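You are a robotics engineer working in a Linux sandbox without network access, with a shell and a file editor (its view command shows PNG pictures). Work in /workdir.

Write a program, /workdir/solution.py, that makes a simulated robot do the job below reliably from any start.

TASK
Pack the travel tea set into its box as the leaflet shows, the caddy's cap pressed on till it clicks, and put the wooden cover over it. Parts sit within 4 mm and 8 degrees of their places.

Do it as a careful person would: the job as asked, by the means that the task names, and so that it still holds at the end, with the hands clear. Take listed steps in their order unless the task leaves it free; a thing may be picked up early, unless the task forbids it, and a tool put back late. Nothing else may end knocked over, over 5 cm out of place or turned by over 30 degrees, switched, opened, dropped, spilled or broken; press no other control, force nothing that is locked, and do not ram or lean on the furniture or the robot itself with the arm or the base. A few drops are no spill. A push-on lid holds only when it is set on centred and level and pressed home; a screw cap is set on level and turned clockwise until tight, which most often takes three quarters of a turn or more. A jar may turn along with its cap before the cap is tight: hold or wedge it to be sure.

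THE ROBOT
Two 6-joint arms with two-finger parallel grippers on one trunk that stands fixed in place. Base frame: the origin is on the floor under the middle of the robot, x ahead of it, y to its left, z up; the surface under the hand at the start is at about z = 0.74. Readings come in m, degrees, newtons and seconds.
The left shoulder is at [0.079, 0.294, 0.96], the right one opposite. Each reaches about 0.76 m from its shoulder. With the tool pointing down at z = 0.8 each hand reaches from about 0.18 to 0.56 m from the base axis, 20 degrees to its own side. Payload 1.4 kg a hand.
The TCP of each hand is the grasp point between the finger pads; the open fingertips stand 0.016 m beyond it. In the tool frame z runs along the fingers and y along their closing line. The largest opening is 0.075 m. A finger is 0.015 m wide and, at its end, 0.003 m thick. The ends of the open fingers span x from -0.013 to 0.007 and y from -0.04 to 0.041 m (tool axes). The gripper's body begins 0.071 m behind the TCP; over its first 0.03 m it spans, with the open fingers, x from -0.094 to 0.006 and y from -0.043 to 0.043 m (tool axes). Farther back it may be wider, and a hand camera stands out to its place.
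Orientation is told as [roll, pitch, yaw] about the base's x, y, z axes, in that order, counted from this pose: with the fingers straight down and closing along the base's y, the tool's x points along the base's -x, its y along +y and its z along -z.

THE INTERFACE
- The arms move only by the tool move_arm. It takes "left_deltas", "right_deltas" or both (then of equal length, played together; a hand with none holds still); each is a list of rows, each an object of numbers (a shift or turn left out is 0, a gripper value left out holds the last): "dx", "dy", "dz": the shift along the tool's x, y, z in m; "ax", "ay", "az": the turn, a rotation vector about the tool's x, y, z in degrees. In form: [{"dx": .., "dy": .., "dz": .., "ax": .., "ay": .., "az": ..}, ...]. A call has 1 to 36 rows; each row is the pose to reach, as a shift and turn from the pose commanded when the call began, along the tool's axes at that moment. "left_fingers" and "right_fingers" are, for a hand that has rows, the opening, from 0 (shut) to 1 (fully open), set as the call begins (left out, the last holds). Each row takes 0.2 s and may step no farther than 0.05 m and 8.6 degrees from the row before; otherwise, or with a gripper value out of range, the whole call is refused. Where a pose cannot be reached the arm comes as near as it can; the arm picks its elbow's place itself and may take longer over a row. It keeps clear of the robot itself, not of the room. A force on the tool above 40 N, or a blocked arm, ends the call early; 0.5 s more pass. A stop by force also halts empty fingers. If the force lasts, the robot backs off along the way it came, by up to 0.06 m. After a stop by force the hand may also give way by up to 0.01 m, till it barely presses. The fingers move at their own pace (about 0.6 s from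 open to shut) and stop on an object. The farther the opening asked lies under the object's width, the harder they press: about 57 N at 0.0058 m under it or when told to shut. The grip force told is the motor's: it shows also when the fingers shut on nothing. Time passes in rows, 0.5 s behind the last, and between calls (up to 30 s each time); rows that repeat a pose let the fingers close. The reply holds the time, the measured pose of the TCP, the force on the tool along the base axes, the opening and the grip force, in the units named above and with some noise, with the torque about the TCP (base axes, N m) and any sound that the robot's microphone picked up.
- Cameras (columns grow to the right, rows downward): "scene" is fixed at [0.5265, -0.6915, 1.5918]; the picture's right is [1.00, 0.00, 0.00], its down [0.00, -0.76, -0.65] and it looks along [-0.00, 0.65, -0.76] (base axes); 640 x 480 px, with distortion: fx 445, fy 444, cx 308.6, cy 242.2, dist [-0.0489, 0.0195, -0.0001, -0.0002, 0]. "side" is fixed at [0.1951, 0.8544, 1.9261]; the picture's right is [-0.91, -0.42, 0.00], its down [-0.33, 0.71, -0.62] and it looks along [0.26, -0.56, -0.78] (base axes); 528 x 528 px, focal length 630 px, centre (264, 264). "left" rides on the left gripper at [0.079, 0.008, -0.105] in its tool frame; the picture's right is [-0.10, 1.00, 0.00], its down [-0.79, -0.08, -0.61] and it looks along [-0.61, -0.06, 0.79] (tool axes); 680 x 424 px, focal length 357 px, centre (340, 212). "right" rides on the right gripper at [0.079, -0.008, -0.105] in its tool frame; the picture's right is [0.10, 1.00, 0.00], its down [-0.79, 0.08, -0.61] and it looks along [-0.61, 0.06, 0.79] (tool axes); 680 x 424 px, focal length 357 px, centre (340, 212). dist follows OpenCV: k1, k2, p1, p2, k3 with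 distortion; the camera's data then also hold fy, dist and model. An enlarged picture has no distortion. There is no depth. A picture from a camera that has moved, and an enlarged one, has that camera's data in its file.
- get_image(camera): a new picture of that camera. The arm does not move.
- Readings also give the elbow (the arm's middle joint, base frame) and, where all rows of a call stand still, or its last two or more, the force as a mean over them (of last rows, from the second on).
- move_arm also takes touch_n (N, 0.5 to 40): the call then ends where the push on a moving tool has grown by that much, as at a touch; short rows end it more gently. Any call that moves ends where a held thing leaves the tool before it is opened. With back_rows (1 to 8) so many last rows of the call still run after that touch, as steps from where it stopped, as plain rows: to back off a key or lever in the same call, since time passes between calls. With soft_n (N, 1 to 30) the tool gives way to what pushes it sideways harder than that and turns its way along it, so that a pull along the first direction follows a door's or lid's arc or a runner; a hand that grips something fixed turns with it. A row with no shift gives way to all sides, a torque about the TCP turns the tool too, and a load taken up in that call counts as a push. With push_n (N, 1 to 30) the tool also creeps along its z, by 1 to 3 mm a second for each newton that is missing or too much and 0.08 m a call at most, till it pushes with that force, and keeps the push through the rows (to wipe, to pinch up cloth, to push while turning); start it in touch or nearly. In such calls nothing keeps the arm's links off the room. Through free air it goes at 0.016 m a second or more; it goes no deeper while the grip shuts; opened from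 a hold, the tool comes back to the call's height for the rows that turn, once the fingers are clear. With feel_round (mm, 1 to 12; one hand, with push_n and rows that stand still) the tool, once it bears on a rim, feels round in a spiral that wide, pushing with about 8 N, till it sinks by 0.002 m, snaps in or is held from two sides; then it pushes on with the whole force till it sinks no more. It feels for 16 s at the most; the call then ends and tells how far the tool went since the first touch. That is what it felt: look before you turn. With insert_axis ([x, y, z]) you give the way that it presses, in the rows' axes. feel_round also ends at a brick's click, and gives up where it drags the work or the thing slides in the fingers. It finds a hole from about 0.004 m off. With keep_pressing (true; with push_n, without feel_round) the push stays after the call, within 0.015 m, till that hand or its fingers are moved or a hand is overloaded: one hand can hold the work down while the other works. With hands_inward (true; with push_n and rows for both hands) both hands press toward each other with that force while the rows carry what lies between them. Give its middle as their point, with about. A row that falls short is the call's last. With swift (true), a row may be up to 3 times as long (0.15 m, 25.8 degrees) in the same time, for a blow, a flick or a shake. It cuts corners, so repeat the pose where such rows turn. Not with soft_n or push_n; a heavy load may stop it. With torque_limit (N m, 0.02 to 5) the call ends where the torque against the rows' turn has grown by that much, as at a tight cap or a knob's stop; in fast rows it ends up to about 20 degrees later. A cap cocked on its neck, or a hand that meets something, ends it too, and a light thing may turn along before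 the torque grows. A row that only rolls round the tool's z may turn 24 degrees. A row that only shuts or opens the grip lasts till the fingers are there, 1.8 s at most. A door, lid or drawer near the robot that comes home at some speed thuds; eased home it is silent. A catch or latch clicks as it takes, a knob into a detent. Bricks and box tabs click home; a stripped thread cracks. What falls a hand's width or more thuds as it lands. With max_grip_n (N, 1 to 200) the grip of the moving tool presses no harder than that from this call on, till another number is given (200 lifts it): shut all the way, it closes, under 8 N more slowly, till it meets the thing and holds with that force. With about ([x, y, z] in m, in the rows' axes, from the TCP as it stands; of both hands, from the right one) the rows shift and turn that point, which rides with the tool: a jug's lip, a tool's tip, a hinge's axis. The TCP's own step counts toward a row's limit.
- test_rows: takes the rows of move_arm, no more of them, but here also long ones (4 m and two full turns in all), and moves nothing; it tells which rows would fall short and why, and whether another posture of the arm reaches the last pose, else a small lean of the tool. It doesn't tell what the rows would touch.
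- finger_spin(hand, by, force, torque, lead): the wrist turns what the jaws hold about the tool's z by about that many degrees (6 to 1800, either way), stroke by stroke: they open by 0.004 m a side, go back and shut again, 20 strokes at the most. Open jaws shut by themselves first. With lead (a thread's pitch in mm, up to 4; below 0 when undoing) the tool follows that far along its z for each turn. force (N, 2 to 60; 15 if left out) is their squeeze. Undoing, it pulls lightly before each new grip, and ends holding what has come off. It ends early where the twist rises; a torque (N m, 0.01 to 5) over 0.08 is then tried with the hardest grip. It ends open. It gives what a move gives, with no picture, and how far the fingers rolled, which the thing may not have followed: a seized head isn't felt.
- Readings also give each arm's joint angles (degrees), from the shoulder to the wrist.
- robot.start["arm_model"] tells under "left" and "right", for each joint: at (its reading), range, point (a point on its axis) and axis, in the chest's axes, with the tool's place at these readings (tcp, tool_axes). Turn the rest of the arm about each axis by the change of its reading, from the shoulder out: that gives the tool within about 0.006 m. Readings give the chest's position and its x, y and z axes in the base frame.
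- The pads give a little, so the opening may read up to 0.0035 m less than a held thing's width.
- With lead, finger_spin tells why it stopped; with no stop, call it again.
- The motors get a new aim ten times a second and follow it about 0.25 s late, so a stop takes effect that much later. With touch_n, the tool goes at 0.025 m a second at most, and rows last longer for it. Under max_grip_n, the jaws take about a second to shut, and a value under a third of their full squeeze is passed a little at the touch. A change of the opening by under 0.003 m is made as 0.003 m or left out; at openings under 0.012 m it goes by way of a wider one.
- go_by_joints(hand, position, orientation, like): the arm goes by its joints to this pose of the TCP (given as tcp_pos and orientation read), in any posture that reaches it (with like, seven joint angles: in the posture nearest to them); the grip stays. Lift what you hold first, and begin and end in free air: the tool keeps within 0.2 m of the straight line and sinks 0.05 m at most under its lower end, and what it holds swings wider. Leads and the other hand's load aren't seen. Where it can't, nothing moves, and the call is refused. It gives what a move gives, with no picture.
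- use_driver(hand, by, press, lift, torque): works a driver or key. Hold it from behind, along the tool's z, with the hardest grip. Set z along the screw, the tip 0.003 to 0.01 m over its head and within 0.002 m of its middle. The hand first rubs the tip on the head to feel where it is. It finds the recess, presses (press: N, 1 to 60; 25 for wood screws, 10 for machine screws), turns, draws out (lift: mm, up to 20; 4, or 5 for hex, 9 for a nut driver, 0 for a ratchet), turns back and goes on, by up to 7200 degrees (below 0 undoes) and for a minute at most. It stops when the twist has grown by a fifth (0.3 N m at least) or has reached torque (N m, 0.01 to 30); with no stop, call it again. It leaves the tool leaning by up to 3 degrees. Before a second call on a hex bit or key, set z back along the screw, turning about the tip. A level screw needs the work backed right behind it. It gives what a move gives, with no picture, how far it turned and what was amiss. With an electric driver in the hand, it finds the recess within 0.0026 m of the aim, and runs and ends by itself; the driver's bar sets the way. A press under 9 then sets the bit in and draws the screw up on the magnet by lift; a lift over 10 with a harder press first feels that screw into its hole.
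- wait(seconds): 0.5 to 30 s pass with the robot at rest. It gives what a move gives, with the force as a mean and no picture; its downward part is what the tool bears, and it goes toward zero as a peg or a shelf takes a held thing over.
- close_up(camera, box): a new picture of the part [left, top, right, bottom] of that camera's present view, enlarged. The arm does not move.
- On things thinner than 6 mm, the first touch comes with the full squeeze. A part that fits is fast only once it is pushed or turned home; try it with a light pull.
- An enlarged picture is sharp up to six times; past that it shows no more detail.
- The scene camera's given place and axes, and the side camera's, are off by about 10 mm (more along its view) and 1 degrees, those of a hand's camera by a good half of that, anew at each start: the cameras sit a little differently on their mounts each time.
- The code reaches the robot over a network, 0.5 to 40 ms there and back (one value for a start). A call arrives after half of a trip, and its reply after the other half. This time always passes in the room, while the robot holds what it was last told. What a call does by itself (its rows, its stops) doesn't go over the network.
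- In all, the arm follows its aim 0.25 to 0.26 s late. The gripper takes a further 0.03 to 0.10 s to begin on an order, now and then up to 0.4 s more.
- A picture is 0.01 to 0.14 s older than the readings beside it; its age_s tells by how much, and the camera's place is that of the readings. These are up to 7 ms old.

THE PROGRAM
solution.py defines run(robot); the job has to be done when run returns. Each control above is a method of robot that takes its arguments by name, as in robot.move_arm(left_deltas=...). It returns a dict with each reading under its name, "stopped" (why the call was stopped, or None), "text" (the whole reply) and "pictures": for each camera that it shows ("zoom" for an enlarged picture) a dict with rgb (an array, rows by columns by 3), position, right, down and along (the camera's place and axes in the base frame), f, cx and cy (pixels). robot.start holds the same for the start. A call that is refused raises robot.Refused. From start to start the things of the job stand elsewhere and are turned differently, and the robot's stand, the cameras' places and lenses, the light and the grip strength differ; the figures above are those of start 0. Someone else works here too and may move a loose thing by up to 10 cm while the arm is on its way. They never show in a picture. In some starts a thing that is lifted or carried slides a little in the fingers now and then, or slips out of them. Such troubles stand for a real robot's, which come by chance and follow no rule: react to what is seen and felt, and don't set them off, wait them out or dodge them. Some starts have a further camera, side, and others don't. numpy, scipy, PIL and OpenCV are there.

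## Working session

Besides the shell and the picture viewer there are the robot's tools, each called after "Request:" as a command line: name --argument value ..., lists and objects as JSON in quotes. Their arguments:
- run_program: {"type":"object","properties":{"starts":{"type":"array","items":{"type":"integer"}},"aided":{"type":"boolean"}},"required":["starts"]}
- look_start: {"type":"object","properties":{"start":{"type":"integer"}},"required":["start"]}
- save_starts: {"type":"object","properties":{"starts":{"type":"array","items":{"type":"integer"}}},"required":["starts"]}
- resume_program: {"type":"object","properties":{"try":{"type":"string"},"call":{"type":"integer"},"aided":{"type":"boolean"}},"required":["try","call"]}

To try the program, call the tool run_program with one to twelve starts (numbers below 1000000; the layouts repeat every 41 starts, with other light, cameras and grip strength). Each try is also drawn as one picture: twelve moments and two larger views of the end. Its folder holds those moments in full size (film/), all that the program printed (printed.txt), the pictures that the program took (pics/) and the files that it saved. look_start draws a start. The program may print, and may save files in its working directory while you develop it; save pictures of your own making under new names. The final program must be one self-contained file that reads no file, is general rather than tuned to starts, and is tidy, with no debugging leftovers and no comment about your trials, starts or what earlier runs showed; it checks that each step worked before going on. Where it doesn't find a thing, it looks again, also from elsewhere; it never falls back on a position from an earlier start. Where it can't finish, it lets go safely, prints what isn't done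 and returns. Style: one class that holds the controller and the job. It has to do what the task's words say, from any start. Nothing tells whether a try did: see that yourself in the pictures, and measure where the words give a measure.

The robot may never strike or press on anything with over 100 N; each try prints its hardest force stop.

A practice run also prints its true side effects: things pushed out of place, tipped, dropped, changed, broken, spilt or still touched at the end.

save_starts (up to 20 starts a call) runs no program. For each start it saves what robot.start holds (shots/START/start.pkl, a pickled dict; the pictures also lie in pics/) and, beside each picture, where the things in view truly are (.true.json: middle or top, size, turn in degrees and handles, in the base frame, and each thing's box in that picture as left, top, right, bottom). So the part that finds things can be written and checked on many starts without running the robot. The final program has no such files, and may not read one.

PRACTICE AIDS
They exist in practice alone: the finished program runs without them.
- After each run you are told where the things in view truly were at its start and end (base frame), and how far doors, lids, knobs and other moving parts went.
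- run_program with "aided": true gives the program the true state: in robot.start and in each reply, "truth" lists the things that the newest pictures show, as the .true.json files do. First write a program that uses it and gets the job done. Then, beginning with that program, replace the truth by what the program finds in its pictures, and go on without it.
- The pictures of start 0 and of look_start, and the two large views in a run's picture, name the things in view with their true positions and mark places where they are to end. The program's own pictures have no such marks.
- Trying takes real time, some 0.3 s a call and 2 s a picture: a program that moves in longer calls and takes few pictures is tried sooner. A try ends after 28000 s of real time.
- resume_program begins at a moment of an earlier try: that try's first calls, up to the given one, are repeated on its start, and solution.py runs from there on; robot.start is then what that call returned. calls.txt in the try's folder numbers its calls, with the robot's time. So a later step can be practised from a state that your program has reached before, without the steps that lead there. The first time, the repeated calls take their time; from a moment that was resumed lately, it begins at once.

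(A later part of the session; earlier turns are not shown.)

```bash
cd /workdir; ls; wc -l src/*.py; awk 'length>120 {print FILENAME": "FNR": "length}' src/*.py; cat tools/build.sh
```

```text
__pycache__
boxfit.pkl
finger.pkl
pics
runs
shots
solution.py
src
src_029
start0
tools
view
   93 src/a_geom.py
  106 src/b_shapebits.py
  144 src/c_models.py
  257 src/d_vision.py
   86 src/e_kin.py
  976 src/f_job.py
 1662 total
src/c_models.py: 20: 128
src/c_models.py: 61: 122
src/c_models.py: 69: 121
src/d_vision.py: 256: 125
#!/bin/bash
cd /workdir
cat src/[a-g]_*.py > solution.py
if [ "$1" != clean ]; then python - "$@" <<'P'
import sys
s=open('tools/devtail.py').read().replace('#HOOKS',open('tools/hooks.py').read()+''.join(open(f).read() for f in sys.argv[1:]))
open('solution.py','a').write(s)
P
fi
python -m py_compile solution.py && wc -l solution.py
```

```bash
cd /workdir; cat src/a_geom.py src/b_shapebits.py src/c_models.py
```

```text
"""Packs the travel tea set into its box and puts the cover over it.

The hand cameras do the measuring: edge models of the fingers, the box and the
parts are fitted to their pictures.  Views of the box calibrate the arms; each
part is then picked and set down under the eye of the hand that carries it.
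Poses are 4 x 4 matrices in the base frame, in metres.
"""
from contextlib import suppress
from types import SimpleNamespace as Record

import cv2
import numpy as np
from scipy.optimize import least_squares
from scipy.spatial.distance import cdist
from scipy.spatial.transform import Rotation

MM = 0.001
DEG = np.pi / 180
UP = np.array([0.0, 0.0, 1.0])


# ---------------------------------------------------------------- geometry

def turn(vector):
    return Rotation.from_rotvec(vector).as_matrix()


def turn_vector(matrix):
    return Rotation.from_matrix(matrix).as_rotvec()


def pose(position=(0, 0, 0), rotation=np.eye(3)):
    result = np.eye(4)
    result[:3, :3], result[:3, 3] = rotation, position
    return result


def upright(position, yaw=0.0):
    return pose(position, turn(yaw * UP))


def inverse(frame):
    return pose(-frame[:3, 3] @ frame[:3, :3], frame[:3, :3].T)


def carry(frame, points):
    return np.asarray(points) @ frame[:3, :3].T + frame[:3, 3]


def shifted(frames, shift):
    result = np.array(frames)
    result[..., :3, 3] += shift
    return result


def nudged(frame, step):
    """The frame after a shift and a turn along its own axes."""
    return frame @ pose(step[:3], turn(step[3:]))


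def difference(frame, other):
    """The step that nudges frame onto other."""
    between = inverse(frame) @ other
    return np.r_[between[:3, 3], turn_vector(between[:3, :3])]


def yaw_of(frame):
    return np.arctan2(frame[1, 0] - frame[0, 1], frame[0, 0] + frame[1, 1])


def levelled(frame, height):
    return upright((*frame[:2, 3], height), yaw_of(frame))


def lean_of(frame):
    return np.arccos(np.clip(frame[2, 2], -1, 1))


def unit(vectors):
    return vectors / np.maximum(np.linalg.norm(vectors, axis=-1, keepdims=True), 1e-12)


def spread(shift, height, lean, yaw):
    """Standard deviations of a pose, from millimetres and degrees."""
    return np.array([shift * MM, shift * MM, height * MM, lean * DEG, lean * DEG, yaw * DEG])


def tool_pose(position, tilt, heading, roll=0.0):
    """Fingers tilted from straight down toward the heading, then rolled."""
    facing = turn(heading * UP) @ turn([0, -tilt, 0]) @ np.diag([-1.0, 1.0, -1.0])
    return pose(position, facing @ turn(roll * UP))


# ------------------------------------------------------------------ shapes
# Shapes are written in millimetres, with the origin in the middle of the foot.
# A paint tells how brightness, greenness and yellowness change into a material.

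GREEN, RED, GOLD, CLAY = (0, 1, 0), (0, -1, 0), (0, 0, 1), (-0.6, -0.55, -0.55)
FOAM, WOOD, BAMBOO, DARK = (0.35, 0.5, 0.8), (-0.45, -0.3, -0.85), (0, -1.5, 0), (-1, 0, 0)
DULL_GOLD, ANY = (-0.3, 0.4, 0.7), (0, 0, 0)
OUTLINE, RIDGE, GROOVE = range(3)


def circle(radius, centre=(0, 0), count=56):
    """Points round a level circle and the outward direction at each."""
    angles = (np.arange(count) + 0.5) * 2 * np.pi / count
    outward = np.c_[np.cos(angles), np.sin(angles), np.zeros(count)]
    return np.r_[centre, 0] + radius * outward, outward


def polyline(corners, spacing):
    """Points along level lines; outward is to the right of the way."""
    points, outward = [], []
    for start, end in zip(np.array(corners[:-1], float), np.array(corners[1:], float)):
        count = max(3, int(np.linalg.norm(end - start) / spacing + 0.37))
        along = unit(end - start)
        points += [[*(start + (end - start) * (k + 0.5) / count), 0] for k in range(count)]
        outward += [[along[1], -along[0], 0]] * count
    return np.array(points), np.array(outward)


def rectangle(x, y, spacing=6):
    return polyline([(x, -y), (x, y), (-x, y), (-x, -y), (x, -y)], spacing)


def edge(points, first, second, kind, paint):
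    """Samples of the edge between two faces with these normals.

    An outline shows where just one face looks at the camera, and its paint is that
    of the body.  Ridges and grooves show with both, and have the first face's paint.
    """
    first, second = np.broadcast_to(first, points.shape), np.broadcast_to(second, points.shape)
    across = unit(second - first * np.sum(first * second, 1, keepdims=True))
    inward = {OUTLINE: -unit(first + second), RIDGE: -across, GROOVE: across}[kind]
    return np.c_[points * MM, unit(np.cross(first, second)), inward, np.tile(paint, (len(points), 1)),
                 first, second, np.full(len(points), kind == OUTLINE)]


def level_edge(path, height, first, second, kind, paint):
    """An edge along a level path; faces are given by their slope: 0 outward, 90 up."""
    points, outward = path
    faces = [np.cos(slope * DEG) * outward + np.sin(slope * DEG) * UP for slope in (first, second)]
    return edge(points + height * UP, *faces, kind, paint)


def corner_edges(x, y, low, high, kind, paint, count=12):
    """The upright edges of a block."""
    heights = low + (high - low) * (np.arange(count) + 0.5) / count
    return np.vstack([edge(np.c_[np.full(count, i * x), np.full(count, j * y), heights],
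                           np.array([i, 0.0, 0]), np.array([0, j, 0.0]), kind, paint)
                      for i in (-1, 1) for j in (-1, 1)])


def cone(start, end, radii, paint, count=14):
    return Record(start=np.array(start) * MM, end=np.array(end) * MM, radii=np.array(radii) * MM,
                  paint=paint, count=count)


def turned_body(profile):
    """Rough distance to a body of revolution with this (height, radius) profile."""
    heights, radii = np.array(profile, float).T * MM

    def distance(points):
        z = points[..., 2]
        side = np.hypot(points[..., 0], points[..., 1]) - np.interp(z, heights, radii)
        return np.maximum(side, np.maximum(heights[0] - z, z - heights[-1]))
    return distance


def block(x, y, low, high, centre=(0, 0)):
    middle, half = np.r_[centre, (low + high) / 2] * MM, np.array([x, y, (high - low) / 2]) * MM
    return lambda points: (np.abs(points - middle) - half).max(-1)


def union(*bodies):
    return lambda points: np.min([body(points) for body in bodies], 0)


def shape(edges, cones, body, height, radius):
    return Record(edges=np.vstack(edges), cones=cones, body=body, height=height * MM, radius=radius * MM)


def overlap(thing, other):
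    """Whether two things would reach into each other."""
    return any(second.shape.body(carry(inverse(second.frame) @ first.frame, first.shape.edges[:, :3])).min() < -2 * MM
               or np.linalg.norm(first.frame[:3, 3] - second.frame[:3, 3]) < 0.02
               for first, second in ((thing, other), (other, thing)))


def vessel(paint, edge_paint, foot, base, rim, lip):
    """A cup-like shape, white inside, from (height, radius) pairs."""
    wall = -np.degrees(np.arctan2(rim[1] - base[1], rim[0] - base[0]))
    edges = [level_edge(circle(base[1]), base[0], wall, -75, OUTLINE, edge_paint),
             level_edge(circle(rim[1]), rim[0], wall, 45, OUTLINE, paint),
             level_edge(circle(rim[1], count=32), rim[0], wall, 45, RIDGE, ANY),
             level_edge(circle(lip[1]), lip[0], 45, 180 + wall, OUTLINE, ANY),
             level_edge(circle(lip[1]), lip[0], 45, 180 + wall, RIDGE, edge_paint)]
    side = cone((0, 0, base[0]), (0, 0, rim[0]), (base[1], rim[1]), paint)
    return shape(edges, [side], turned_body([(0, foot), base, rim, (lip[0] + 0.01, rim[1])]), lip[0], rim[1])
SLAB_TOP, FOAM_TOP, CRADLE_TOP = 12, 25.7, 32.7
HOLES = dict(bowl=((40, 78), 26.7), jug=((40, -6), 27.2), caddy=((40, -83), 24.2), cup=((-43, 82), 21.8))
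CRADLE = (-46, -36)
BAR_HEIGHT = 113


def box_shape():
    top, slab = rectangle(83.5, 122.5), rectangle(89.7, 128.7, 12)
    edges = [level_edge(top, FOAM_TOP, 90, 0, OUTLINE, FOAM), level_edge(top, FOAM_TOP, 90, 0, RIDGE, ANY),
             level_edge(top, SLAB_TOP, 0, 90, GROOVE, FOAM), level_edge(slab, 0.5, 0, -90, OUTLINE, WOOD)]
    for centre, radius in HOLES.values():
        rim = circle(radius, centre, 44)
        edges += [level_edge(rim, FOAM_TOP, 90, 180, OUTLINE, FOAM), level_edge(rim, FOAM_TOP, 90, 180, RIDGE, ANY),
                  level_edge(rim, SLAB_TOP, 180, 90, GROOVE, FOAM)]
    for end in (-1, 1):
        for x, y, face in ((14.5, 76.5, 0), (10.5, 72.5, 180)):
            wall = np.add(CRADLE, end * np.array([(x, 22), (x, y), (-x, y), (-x, 22)]))
            edges.append(level_edge(polyline(wall, 9), CRADLE_TOP, 90, face, RIDGE, ANY))
    foam = block(83.5, 122.5, 0, FOAM_TOP)
    walls, slot, gap = (block(x, y, 0, top, CRADLE) for x, y, top in ((14.5, 76.5, CRADLE_TOP), (10.5, 72.5, 99), (99, 22, 99)))

    def cradle(points):
        return np.max([walls(points), -slot(points), -gap(points)], 0)

    def holed_foam(points):
        holes = [radius * MM - np.linalg.norm(points[..., :2] - np.array(centre) * MM, axis=-1)
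                 for centre, radius in HOLES.values()]
        return np.max([foam(points), *holes], 0)
    return shape(edges, [], union(holed_foam, cradle, block(90, 129, 0, SLAB_TOP)), CRADLE_TOP, 157)


def cover_shape():
    rim = rectangle(89.8, 128.8, 7)
    edges = [level_edge(rim, 86.7, 90, 0, OUTLINE, ANY), level_edge(rim, 86.7, 90, 0, RIDGE, ANY),
             level_edge(rectangle(89.8, 128.8, 12), 0.2, 0, -90, OUTLINE, WOOD),
             level_edge(rectangle(89.8, 128.8, 11), 0.2, 0, -90, OUTLINE, ANY),
             corner_edges(89.7, 128.7, 0, 87, OUTLINE, WOOD), corner_edges(89.7, 128.7, 0, 87, RIDGE, ANY)]
    handle = [cone((0, -32, BAR_HEIGHT), (0, 32, BAR_HEIGHT), (5.8, 5.8), GOLD, 20)]
    handle += [cone((0, y, 88), (0, y, 102), (5.8, 5.8), GOLD, 7) for y in (-45, 45)]
    posts = [block(4, 4, 87, 112, (0, y)) for y in (-45, 45)]
    body = union(block(90, 129, 0, 87), block(4, 42, BAR_HEIGHT - 4, BAR_HEIGHT + 4), *posts)
    return shape(edges, handle, body, 121, 157)


def lid_shape():
    edges = [level_edge(circle(33), 6, 0, -90, OUTLINE, GREEN), level_edge(circle(33), 7.9, 0, 78, OUTLINE, GREEN),
             level_edge(circle(9.4, count=20), 27.3, -10, 85, OUTLINE, ANY)]
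    profile = [(0, 27), (5.9, 27), (6, 33), (7.9, 33), (11.5, 18), (13.5, 7.5), (17, 7.5), (28, 9.5)]
    return shape(edges, [cone((0, 0, 17), (0, 0, 27), (7.5, 9.4), ANY, 6)], turned_body(profile), 28, 33)


def caddy_shape():
    edges = [level_edge(circle(23), 0, 0, -90, OUTLINE, RED), level_edge(circle(23), 49.4, 0, 80, RIDGE, RED),
             level_edge(circle(20.7), 58.5, 0, 70, OUTLINE, ANY), level_edge(circle(18.7), 59.5, 180, 90, OUTLINE, ANY)]
    sides = [cone((0, 0, 0), (0, 0, 49), (23, 23), RED, 20), cone((0, 0, 52), (0, 0, 58), (20.7, 20.7), ANY, 4)]
    return shape(edges, sides, turned_body([(0, 23), (49.4, 23), (50.5, 20.7), (58.5, 20.7), (59.5, 19)]), 60, 23)


def cap_shape():
    edges = [level_edge(circle(23), 0, 0, -90, OUTLINE, GOLD), level_edge(circle(23), 14.5, 0, 45, OUTLINE, GOLD),
             level_edge(circle(21.7), 15.9, 45, 90, OUTLINE, DULL_GOLD), level_edge(circle(21.6), 16, 45, 90, RIDGE, ANY),
             level_edge(circle(23, count=32), 14.5, 0, 45, RIDGE, ANY)]
    side = cone((0, 0, 0), (0, 0, 14.5), (23, 23), GOLD, 7)
    return shape(edges, [side], turned_body([(0, 23), (14.5, 23), (16, 21.5)]), 16, 23)


def tongs_shape():
    """Two strips that bow out from the joint, which is at the +y end."""
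    outer, inner = np.array([(6.5, -70), (8.35, -29), (5.2, 50), (5, 69)]), np.array([(2.6, 50), (5.9, -29), (4.1, -70)])
    sides = [polyline(line, 6) for strip in (outer, inner) for line in (strip, strip[::-1] * [-1, 1])]
    ends = [polyline(line, 0.8) for line in ([(4, 69.6), (-4, 69.6)], [(-2, 50.3), (2, 50.3)],
                                             [(4.4, -70), (6.2, -70)], [(-6.2, -70), (-4.4, -70)])]
    edges = []
    for path in sides + ends:
        edges += [level_edge(path, 0.2, 0, -90, OUTLINE, BAMBOO), level_edge(path, 16, 0, 90, OUTLINE, BAMBOO),
                  level_edge(path, 16, 0, 90, RIDGE, ANY)]
    heights = np.linspace(2, 14, 6)[:, None] * UP
    for x, y in ((6.5, -70), (-6.5, -70), (4.8, 69.8), (-4.8, 69.8)):
        edges.append(edge(heights + [x, y, 0], np.sign([x, 0, 0]), np.sign([0, y, 0]), OUTLINE, BAMBOO))

    def body(points):
        middle = np.interp(points[..., 1], [-0.07, -0.029, 0.05], [5.3 * MM, 7.1 * MM, 3.9 * MM])
        return np.maximum(block(9, 70, 0, 16)(points), np.abs(np.abs(points[..., 0]) - middle) - 1.2 * MM)
    return shape(edges, [], union(body, block(5, 10, 0, 16, (0, 60))), 16, 70)


def spout_shape():
    """The jug's spout, a wedge that points along +y."""
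    tip, keel = np.array([0, 36, 62.0]), np.array([0, 27, 47.0])
    shares = np.linspace(0.05, 0.8, 10)[:, None]
    roots = [np.array([side * 9, 26.5, 61.5]) for side in (-1, 1)]
    cheeks = [unit(np.cross(root - tip, keel - tip)) * side for side, root in zip((-1, 1), roots)]
    edges = [edge(tip + shares * (root - tip), UP, cheek, OUTLINE, CLAY) for root, cheek in zip(roots, cheeks)]
    edges.append(edge(tip + shares * (keel - tip), *cheeks, OUTLINE, CLAY))
    return shape(edges, [], block(3, 2, 57, 61, (0, 29)), 62, 36)


SHAPES = dict(box=box_shape(), cover=cover_shape(), lid=lid_shape(), caddy=caddy_shape(), cap=cap_shape(),
              tongs=tongs_shape(),
              cup=vessel(GREEN, GREEN, 14, (4.4, 17.1), (31.2, 25), (32, 23.9)),
              bowl=vessel(GREEN, GREEN, 18, (4.4, 22.6), (48.9, 32), (50, 30.8)),
              jug=vessel(CLAY, RED, 22, (2.2, 23.8), (60.9, 28), (62, 26.9)))
SPOUT = spout_shape()

# The outline of a finger as its camera sees it: x, distance from the pad's face, z.
FINGER = np.array([(7.1, 20.5, -46), (7, 13.5, -29), (6.6, 7.3, -13.2), (6.3, 2.5, 14.6), (5.5, 0, 14.4),
                   (-4.8, 0, 14.3), (-17.3, 0, 0.3), (-34.8, 1.1, -19.5), (-48.6, 2, -35)]) * MM
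FINGER_ROOT = np.array([(-78, 3, -68), (-40, 30, -70), (7, 31, -70), (7, 27, -59)]) * MM
OPENING = 0.075


def both_fingers(points, width):
    return [(points + [0, width / 2, 0]) * [1, side, 1] for side in (-1, 1)]


def finger_shape(width):
    rows = []
    for side, corners in zip((-1, 1), both_fingers(FINGER, width)):
        for k, count in enumerate((7, 7, 12, 2, 3, 4, 8, 6)):
            start, end = corners[k], corners[k + 1]
            points = start + (end - start) * (np.arange(count)[:, None] + 0.5) / count
            inward = (0, -side, 0) if k < 3 else (0, 0, -1) if k == 3 else (0, side, 0)
            rows.append(np.c_[points, np.tile(np.r_[unit(end - start), inward, DARK], (count, 1))])
    rows = np.vstack(rows)
    to_camera = np.tile([0.6, 0, -0.8], (len(rows), 2))
    return shape([np.c_[rows, to_camera, np.zeros(len(rows))]], [], lambda points: points[..., 0] * 0 + 1, 0, 0)


def finger_points(width):
    rim = np.vstack([FINGER, FINGER_ROOT])
    rim = np.vstack([rim, (rim + np.roll(rim, 1, 0)) / 2])
    pad = np.array([(x, 0, z) for z in range(5, -60, -10) for x in np.linspace(7, 0.9 * z - 16, 4)]) * MM
    return np.vstack(both_fingers(np.vstack([rim, pad]), width))


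def bulk_points():
    """Points on the gripper's body, the wrist and the camera, in the tool frame."""
    body = [(x, y, z) for x in (-94, -60, -27, 7) for y in (-43, 0, 43) for z in (-71, -101)]
    wrist = [(x, y, z) for x, y in ((-80, 0), (-8, 0), (-44, -36), (-44, 36)) for z in (-140, -190, -230)]
    camera = (85, 0, -113) + np.vstack([np.eye(3), -np.eye(3), (0.7, 0, 0.7)]) * (20, 28, 20)
    return np.vstack([body, wrist, camera, (20, 0, -115), (45, 0, -110)]) * MM


BULK = bulk_points()
```

```bash
cd /workdir; cat src/d_vision.py src/e_kin.py
```

```text
# ------------------------------------------------------------------ vision

PAINT_AXES = np.array([[1 / 3, 1 / 3, 1 / 3], [-2, 2, 0], [0, 1.4, -1.4]], np.float32)
RAY_STEPS = np.cumsum(np.linspace(1.5, 13, 26)) * MM


def tones(rgb):
    """Brightness, greenness and yellowness; their differences don't depend on the light."""
    return np.log(np.maximum(rgb, 0) + 20) @ PAINT_AXES.T


def make_view(picture, camera):
    rgb = cv2.GaussianBlur(picture["rgb"].astype(np.float32), (0, 0), 0.7)
    return Record(rgb=rgb, camera=camera, focal=picture["f"], slopes={},
                  centre=np.array([picture["cx"], picture["cy"]]) - 0.5,
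                  hidden=np.zeros(rgb.shape[:2], np.uint8))


def camera_of(picture):
    axes = np.transpose([picture["right"], picture["down"], picture["along"]])
    return pose(picture["position"], Rotation.from_matrix(axes).as_matrix())


def project(view, points):
    local = (points - view.camera[:3, 3]) @ view.camera[:3, :3]
    return local[..., :2] / np.maximum(local[..., 2:], 0.01) * view.focal + view.centre


def lookup(image, pixels, method=cv2.INTER_LINEAR):
    pixels = pixels.astype(np.float32)
    return cv2.remap(image, pixels[..., 0], pixels[..., 1], method, borderMode=cv2.BORDER_REPLICATE)


def in_sight(view, pixels):
    height, width = view.hidden.shape
    inside = np.all((pixels > 4) & (pixels < [width - 5, height - 5]), -1)
    column, row = np.moveaxis(np.clip(pixels, 0, [width - 1, height - 1]).astype(int), -1, 0)
    return inside & (view.hidden[row, column] == 0)


def hide(view, points):
    """Marks the outline of these points, and a margin, as hidden."""
    outline = cv2.convexHull(project(view, points).round().astype(np.int32))
    cv2.fillConvexPoly(view.hidden, outline, 1)
    cv2.polylines(view.hidden, [outline], True, 1, 8)


def hide_hand(view, tool, width):
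    """Marks what the camera's own fingers and gripper cover."""
    body = np.array([(x, y, -66) for x in (9, -94) for y in (-60, 60)]) * MM
    for corners in (*both_fingers(np.vstack([FINGER, FINGER_ROOT]), width), body):
        hide(view, carry(tool, corners))


def cone_outline(side, eye):
    """The two lines where a cone turns away from the eye."""
    length = np.linalg.norm(side.end - side.start)
    axis, flare = (side.end - side.start) / length, (side.radii[1] - side.radii[0]) / length
    height = (eye - side.start) @ axis
    toward = eye - side.start - height * axis
    cosine = (side.radii[0] + flare * height) / (np.linalg.norm(toward) + 1e-9)
    if abs(cosine) > 0.95:
        return np.zeros((0, 12))
    along = (np.arange(side.count)[:, None] + 0.5) / side.count * length
    rows = []
    for sign in (-1, 1):
        outward = cosine * unit(toward) + sign * np.sqrt(1 - cosine ** 2) * np.cross(axis, unit(toward))
        points = side.start + along * axis + (side.radii[0] + flare * along) * outward
        rows.append(np.c_[points, np.tile(np.r_[axis + flare * outward, -outward, side.paint], (side.count, 1))])
    return np.vstack(rows)


def facing_edges(view, model, frame, others=()):
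    """Points, normals in the picture and paints of the edges that no body hides."""
    eye = carry(inverse(frame), view.camera[:3, 3])
    sight = unit(eye - model.edges[:, :3])
    first, second = np.sum(sight * model.edges[:, 12:15], 1), np.sum(sight * model.edges[:, 15:18], 1)
    shown = np.where(model.edges[:, 18] > 0, first * second < 0, (first > 0.05) & (second > 0.05))
    rows = np.vstack([model.edges[shown, :12]] + [cone_outline(side, eye) for side in model.cones])
    rays = rows[:, None, :3] + unit(eye - rows[:, :3])[:, None] * RAY_STEPS[:, None]
    free = model.body(rays).min(1) > -0.7 * MM
    for other, place in others:
        free &= other.body(carry(inverse(place) @ frame, rays)).min(1) > 0.3 * MM
    rows = rows[free & ((carry(frame, rows[:, :3]) - view.camera[:3, 3]) @ view.camera[:3, 2] > 0.03)]
    pixels, ahead, inward = (project(view, carry(frame, rows[:, :3] + 1e-4 * step))
                             for step in (0, rows[:, 3:6], rows[:, 6:9]))
    normals = unit((ahead - pixels)[:, ::-1] * [-1, 1])
    normals *= np.where(np.sum(normals * (inward - pixels), 1) < 0, -1, 1)[:, None]
    return rows[:, :3], normals, rows[:, 9:12]


def trace(view, pixels, normals, paints, reach):
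    """Looks along each normal for a sharp edge: how far, whether found, whether the paint is right."""
    steps = np.arange(-reach - 5, reach + 5.1, 0.5)
    line = pixels[:, None] + steps[:, None] * normals[:, None]
    aside = (normals[:, ::-1] * [-1, 1])[:, None]
    colours = sum(lookup(view.rgb, line + k * aside, cv2.INTER_CUBIC) for k in (-1.5, 0, 1.5)) / 3
    shades = tones(colours)
    painted = np.einsum("nsc,nc->ns", shades, paints)
    behind = np.max([np.roll(painted, -depth, 1) for depth in (3, 6, 9)], 0) - np.roll(painted, 3, 1)
    fitting = np.where(paints.any(1, keepdims=True), np.clip(behind / 0.2 - 0.15, 0, 1), 1)
    sharpness = np.linalg.norm((np.roll(shades, -2, 1) - np.roll(shades, 2, 1)) * [2, 0.8, 0.8], axis=2)
    peak = (sharpness >= np.roll(sharpness, 1, 1)) & (sharpness > np.roll(sharpness, -1, 1))
    peak &= (sharpness > 0.07) & (np.abs(steps) <= reach)
    merit = peak * (fitting + 0.04) * np.minimum(sharpness, 0.5) * np.exp(-1.5 * (steps / reach) ** 2)
    best = merit.argmax(1)
    # The middle of the edge is taken from the plain colours, where blur doesn't shift it.
    change = np.roll(colours, -1, 1) - np.roll(colours, 1, 1)
    rise = np.einsum("nsc,nc->ns", change, change[np.arange(len(best)), best])
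    rise *= np.abs(steps - steps[best, None]) <= 1.5
    rise = np.maximum(rise - 0.4 * rise.max(1, keepdims=True), 0) + 1e-9
    return rise @ steps / rise.sum(1), merit.max(1) > 0.01, fitting[np.arange(len(best)), best] > 0.03


def fit(views, model, frame, sigma, others=(), reaches=(9, 6, 4, 3, 2.5), expected=None):
    """Moves the model from frame until its edges lie on those in the pictures.

    sigma tells how far it may be from the expected pose.  quality is the share of
    the edges in sight that were met, and seen is their share of all facing edges.
    """
    expected = frame if expected is None else expected
    for reach in reaches:
        matches, proper, facing, shown = [], [], 0, 0
        for view in views:
            points, normals, paints = facing_edges(view, model, frame, others)
            pixels = project(view, carry(frame, points))
            clear = in_sight(view, pixels)
            facing, shown = facing + len(points), shown + clear.sum()
            if clear.any():
                offsets, found, painted = trace(view, pixels[clear], normals[clear], paints[clear], reach)
                goals = np.sum(pixels * normals, 1)[clear] + offsets
                matches.append((view, points[clear][found], normals[clear][found], goals[found]))
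                proper += list(painted[found])
        if sum(proper) < 12:
            return Record(frame=frame, quality=0.0, seen=shown / max(facing, 1), count=0)
        for _ in range(3):
            misses, slopes = (np.concatenate(part) for part in zip(*(edge_misses(frame, *m) for m in matches)))
            scale = max(0.5, reach / 5)
            weights = 1 / (scale ** 2 + misses ** 2) * min(0.5, 60 / len(misses))
            certainty = slopes.T @ (weights[:, None] * slopes)
            pull = difference(frame, expected) / sigma ** 2 - slopes.T @ (weights * misses)
            frame = nudged(frame, np.linalg.solve(certainty + np.diag(sigma ** -2), pull))
    met = np.sum((np.abs(misses) < 1.2) & proper)
    return Record(frame=frame, start=expected, quality=met / shown, seen=shown / facing, count=met)


def edge_misses(frame, view, points, normals, goals):
    """Pixels by which edge points miss their goals, and how a nudge changes that."""
    to_camera = inverse(view.camera) @ frame
    local = carry(to_camera, points)
    flat = np.sum(local[:, :2] / local[:, 2:] * normals, 1)
    pull = (np.c_[normals, -flat] * view.focal / local[:, 2:]) @ to_camera[:3, :3]
    return flat * view.focal + normals @ view.centre - goals, np.c_[pull, np.cross(points, pull)]


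def paint_slopes(view, paint, blur):
    """The gradient of a paint over the picture."""
    if (paint, blur) not in view.slopes:
        smooth = cv2.GaussianBlur(tones(view.rgb) @ np.float32(paint), (0, 0), blur)
        view.slopes[paint, blur] = np.dstack([cv2.Sobel(smooth, -1, 1, 0), cv2.Sobel(smooth, -1, 0, 1)]) * (blur / 3)
    return view.slopes[paint, blur]


def scan(view, model, frame, shifts, blur, others=(), plain=False):
    """How well the model's painted edges, and the plain ones too if asked, lie on the picture after each shift."""
    points, normals, paints = facing_edges(view, model, frame, others)
    used = np.flatnonzero(paints.any(1) | plain)
    used = used[::1 + len(used) // 100]
    total, shown = np.zeros(len(shifts)), np.zeros(len(shifts))
    for paint in set(map(tuple, paints[used])):
        rows = used[(paints[used] == paint).all(1)]
        pixels = project(view, carry(frame, points[rows]) + shifts[:, None])
        slopes = lookup(paint_slopes(view, paint if any(paint) else DARK, blur), pixels)
        length, clear = np.hypot(slopes[..., 0], slopes[..., 1]) + 1e-6, in_sight(view, pixels)
        cosine = np.einsum("snc,nc->sn", slopes, normals[rows]) / length
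        cosine = cosine if any(paint) else np.abs(cosine)
        total += np.sum(clear * cosine * cosine * cosine * length / (length + 0.08), 1)
        shown += clear.sum(1)
    return total / np.maximum(shown, max(0.7 * len(used), 12))


def search(view, model, frame, span, yaws=(0,), blur=2.0, others=(), count=3):
    """The likeliest places of the model within span of frame, at the same height."""
    step = blur * np.linalg.norm(frame[:3, 3] - view.camera[:3, 3]) / view.focal
    tiles = int(np.ceil(span / (12 * step)))
    ticks = np.linspace(-1, 1, 2 * int(span / tiles / step) + 3) * span / tiles
    shifts = np.array([(x, y, 0) for x in ticks for y in ticks])
    places = []
    for i, j in np.ndindex(tiles, tiles):
        middle = shifted(frame, np.array([2 * i + 1 - tiles, 2 * j + 1 - tiles, 0]) * span / tiles)
        for yaw in yaws:
            trial = middle @ upright((0, 0, 0), yaw)
            scores = scan(view, model, trial, shifts, blur, others)
            places.append((scores.max(), shifted(trial, shifts[scores.argmax()])))
    chosen = []
    for score, place in sorted(places, key=lambda entry: -entry[0]):
        apart = all(np.linalg.norm(place[:3, 3] - other[:3, 3]) > 6 * step for other in chosen)
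        if apart and score > 0.1 and len(chosen) < count:
            chosen.append(place)
    return chosen


def slides(view, model, tool, grip, others, count=4):
    """The likeliest poses of a held thing that has slid or turned between the pads."""
    along = np.array([-0.5, 0, 0.87])
    steps = [depth * along + height * np.cross(along, (0, 1, 0))
             for depth in range(-12, 13, 2) for height in np.arange(-12, 12.1, 0.5)]
    shifts, places = np.array(steps) @ tool[:3, :3].T * MM, []
    for angle in np.arange(-18, 19, 1.5):
        frame = tool @ pose(rotation=turn([0, angle * DEG, 0])) @ grip
        scores = scan(view, model, frame, shifts, 1.2, others, plain=True)
        places.append((scores.max(), shifted(frame, shifts[scores.argmax()])))
    return [place for _, place in sorted(places, key=lambda entry: -entry[0])[:count]]


def support(match):
    return match.quality * match.count


def best_fit(views, model, frames, sigma, others=(), reaches=(14, 9, 6, 4, 3, 2.5), expected=None):
    """The fit, from any of the frames, that meets the most edges."""
    fits = [fit(views, model, frame, sigma, others, reaches, expected) for frame in frames]
    return max(fits, key=support, default=Record(frame=np.eye(4), quality=0.0, seen=0.0, count=0))


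def settle(view, model, frames, sigma, others, reaches):
    """Fits from the frames, and again from beside the result, where a twin edge may have held it."""
    close = (4, 3, 2.5, 2.5)
    match = max((best_fit([view], model, frames, sigma, others, steps) for steps in (reaches, close)), key=support)
    if match.quality < 0.25:
        return match
    beside = [shifted(match.frame, view.camera[:3, 1] * step * MM) for step in (-1.2, 1.2)]
    return max(match, best_fit([view], model, beside, sigma, others, close, match.start), key=support)


def fit_mount(picture, mount, width):
    """Where the camera really sits on the gripper, from the outline of the fingers."""
    red = dict(picture, rgb=picture["rgb"][..., [0, 0, 0]])
    view, model = make_view(red, mount), finger_shape(width)
    sideways, depths = np.arange(-16, 17), np.arange(-24, 25, 2)
    shifts = np.array(np.meshgrid(sideways, sideways, depths)).reshape(3, -1).T @ mount[:3, :3].T * MM
    guess = pose(shifts[scan(view, model, np.eye(4), shifts, 2.5).argmax()])
    match = fit([view], model, guess, spread(8, 8, 0.5, 0.5), reaches=(10, 8, 6, 4, 3, 2.5, 2.5))
    return inverse(match.frame) @ mount, match.quality


def spout_yaw(view, jug, others):
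    """The turn of the jug that lays the edges of its spout best on the picture."""
    yaws, scores = np.arange(-180, 180) * DEG, []
    for yaw in yaws:
        frame = jug @ upright((0, 0, 0), yaw)
        points, normals, _ = facing_edges(view, SPOUT, frame, [(SHAPES["jug"], jug), *others])
        pixels = project(view, carry(frame, points))
        slopes = lookup(paint_slopes(view, CLAY, 1.5), pixels[None])[0] if len(points) else normals
        length = np.linalg.norm(slopes, axis=1) + 1e-6
        scores.append(np.sum(in_sight(view, pixels) * (np.sum(slopes * normals, 1) / length) ** 5 * length / (length + 0.1)))
    return yaws[np.argmax(scores)], max(scores)
# -------------------------------------------------------------- kinematics

JOINTS = [0, 1, 3, 4, 5, 6]
LEAST_ELBOW = 25 * DEG


def read_arm(start, hand):
    """The arm's joint axes in the base frame, as they lie at the start."""
    model = start["arm_model"][hand]
    chest = pose(start["chest position"], Rotation.from_matrix(np.transpose(start["chest axes"])).as_matrix())
    tool = pose(model["tcp"], Rotation.from_matrix(np.transpose(model["tool_axes"])).as_matrix())
    limits = np.array(model["range"])[JOINTS] * DEG
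    limits[2, 0] = LEAST_ELBOW
    return Record(zero=np.array(model["at"])[JOINTS] * DEG, limits=limits,
                  points=carry(chest, np.array(model["point"])[JOINTS]),
                  axes=unit(np.array(model["axis"])[JOINTS]) @ chest[:3, :3].T, tool=chest @ tool)


def forward(chain, angles):
    """Tool poses for rows of joint angles, and how each joint shifts and turns the tool."""
    angles = np.atleast_2d(angles)
    frames, points, axes = np.tile(np.eye(4), (len(angles), 1, 1)), [], []
    for point, axis, angle in zip(chain.points, chain.axes, (angles - chain.zero).T):
        points.append(frames[:, :3, :3] @ point + frames[:, :3, 3])
        axes.append(frames[:, :3, :3] @ axis)
        joint = np.tile(np.eye(4), (len(angles), 1, 1))
        joint[:, :3, :3] = turn(angle[:, None] * axis)
        joint[:, :3, 3] = point - joint[:, :3, :3] @ point
        frames = frames @ joint
    frames = frames @ chain.tool
    points, axes = np.array(points), np.array(axes)
    return frames, np.concatenate([np.cross(axes, frames[:, :3, 3] - points), axes], 2).transpose(1, 2, 0)


def mountings(chain, errors):
    """How the arm is displaced at the shoulder, and the tool at the flange."""
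    shoulder = pose(chain.points[0])
    return nudged(shoulder, errors[12:]) @ inverse(shoulder), nudged(np.eye(4), errors[6:12])


def true_tools(chain, angles, errors):
    """Tool poses of an arm with six joint offsets, a displaced flange and a displaced shoulder."""
    shoulder, flange = mountings(chain, errors)
    return shoulder @ forward(chain, np.add(angles, errors[:6]))[0] @ flange


def pose_errors(goals, frames):
    turns = turn_vector(goals[:, :3, :3] @ frames[:, :3, :3].transpose(0, 2, 1))
    return np.c_[goals[:, :3, 3] - frames[:, :3, 3], turns]


def backward(chain, goals, limits, seed):
    """Joint angles that come nearest to each goal, and the distance that is left."""
    goals, weights = np.array(goals), np.array([1, 1, 1, 0.3, 0.3, 0.3])
    angles = np.tile(seed, (len(goals), 1))
    for _ in range(40):
        frames, effects = forward(chain, angles)
        errors, effects = pose_errors(goals, frames) * weights, effects * weights[:, None]
        left = np.linalg.norm(errors, axis=1)
        if left.max() < 1e-6:
            break
        damping = (1e-5 + 0.05 * left ** 2)[:, None, None] * np.eye(6)
        across = effects.transpose(0, 2, 1)
        steps = np.linalg.solve(across @ effects + damping, across @ errors[..., None])[..., 0]
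        steps /= np.maximum(1, np.abs(steps).max(1, keepdims=True) / 0.4)
        angles = np.clip(angles + steps, *limits.T)
    return angles, left


def glide(start, goals, pace):
    """Poses along straight lines through the goals, slowing down toward the last."""
    path = []
    for number, goal in enumerate(goals, 1):
        shift, swing = goal[:3, 3] - start[:3, 3], yaw_of(goal @ inverse(start))
        rest = turn_vector(start[:3, :3].T @ turn(-swing * UP) @ goal[:3, :3])
        length = max(np.linalg.norm(shift), np.hypot(swing, np.linalg.norm(rest)) * 0.3, 1e-6)
        marks, step = [length], 0.002 if number == len(goals) else pace / 2
        while marks[-1] > step:
            marks.append(marks[-1] - step)
            step = min(2 * step, pace, max(marks[-1] / 2, pace / 4))
        path += [pose(start[:3, 3] + share * shift, turn(share * swing * UP) @ start[:3, :3] @ turn(share * rest))
                 for share in np.array(marks[::-1]) / length]
        start = goal
```

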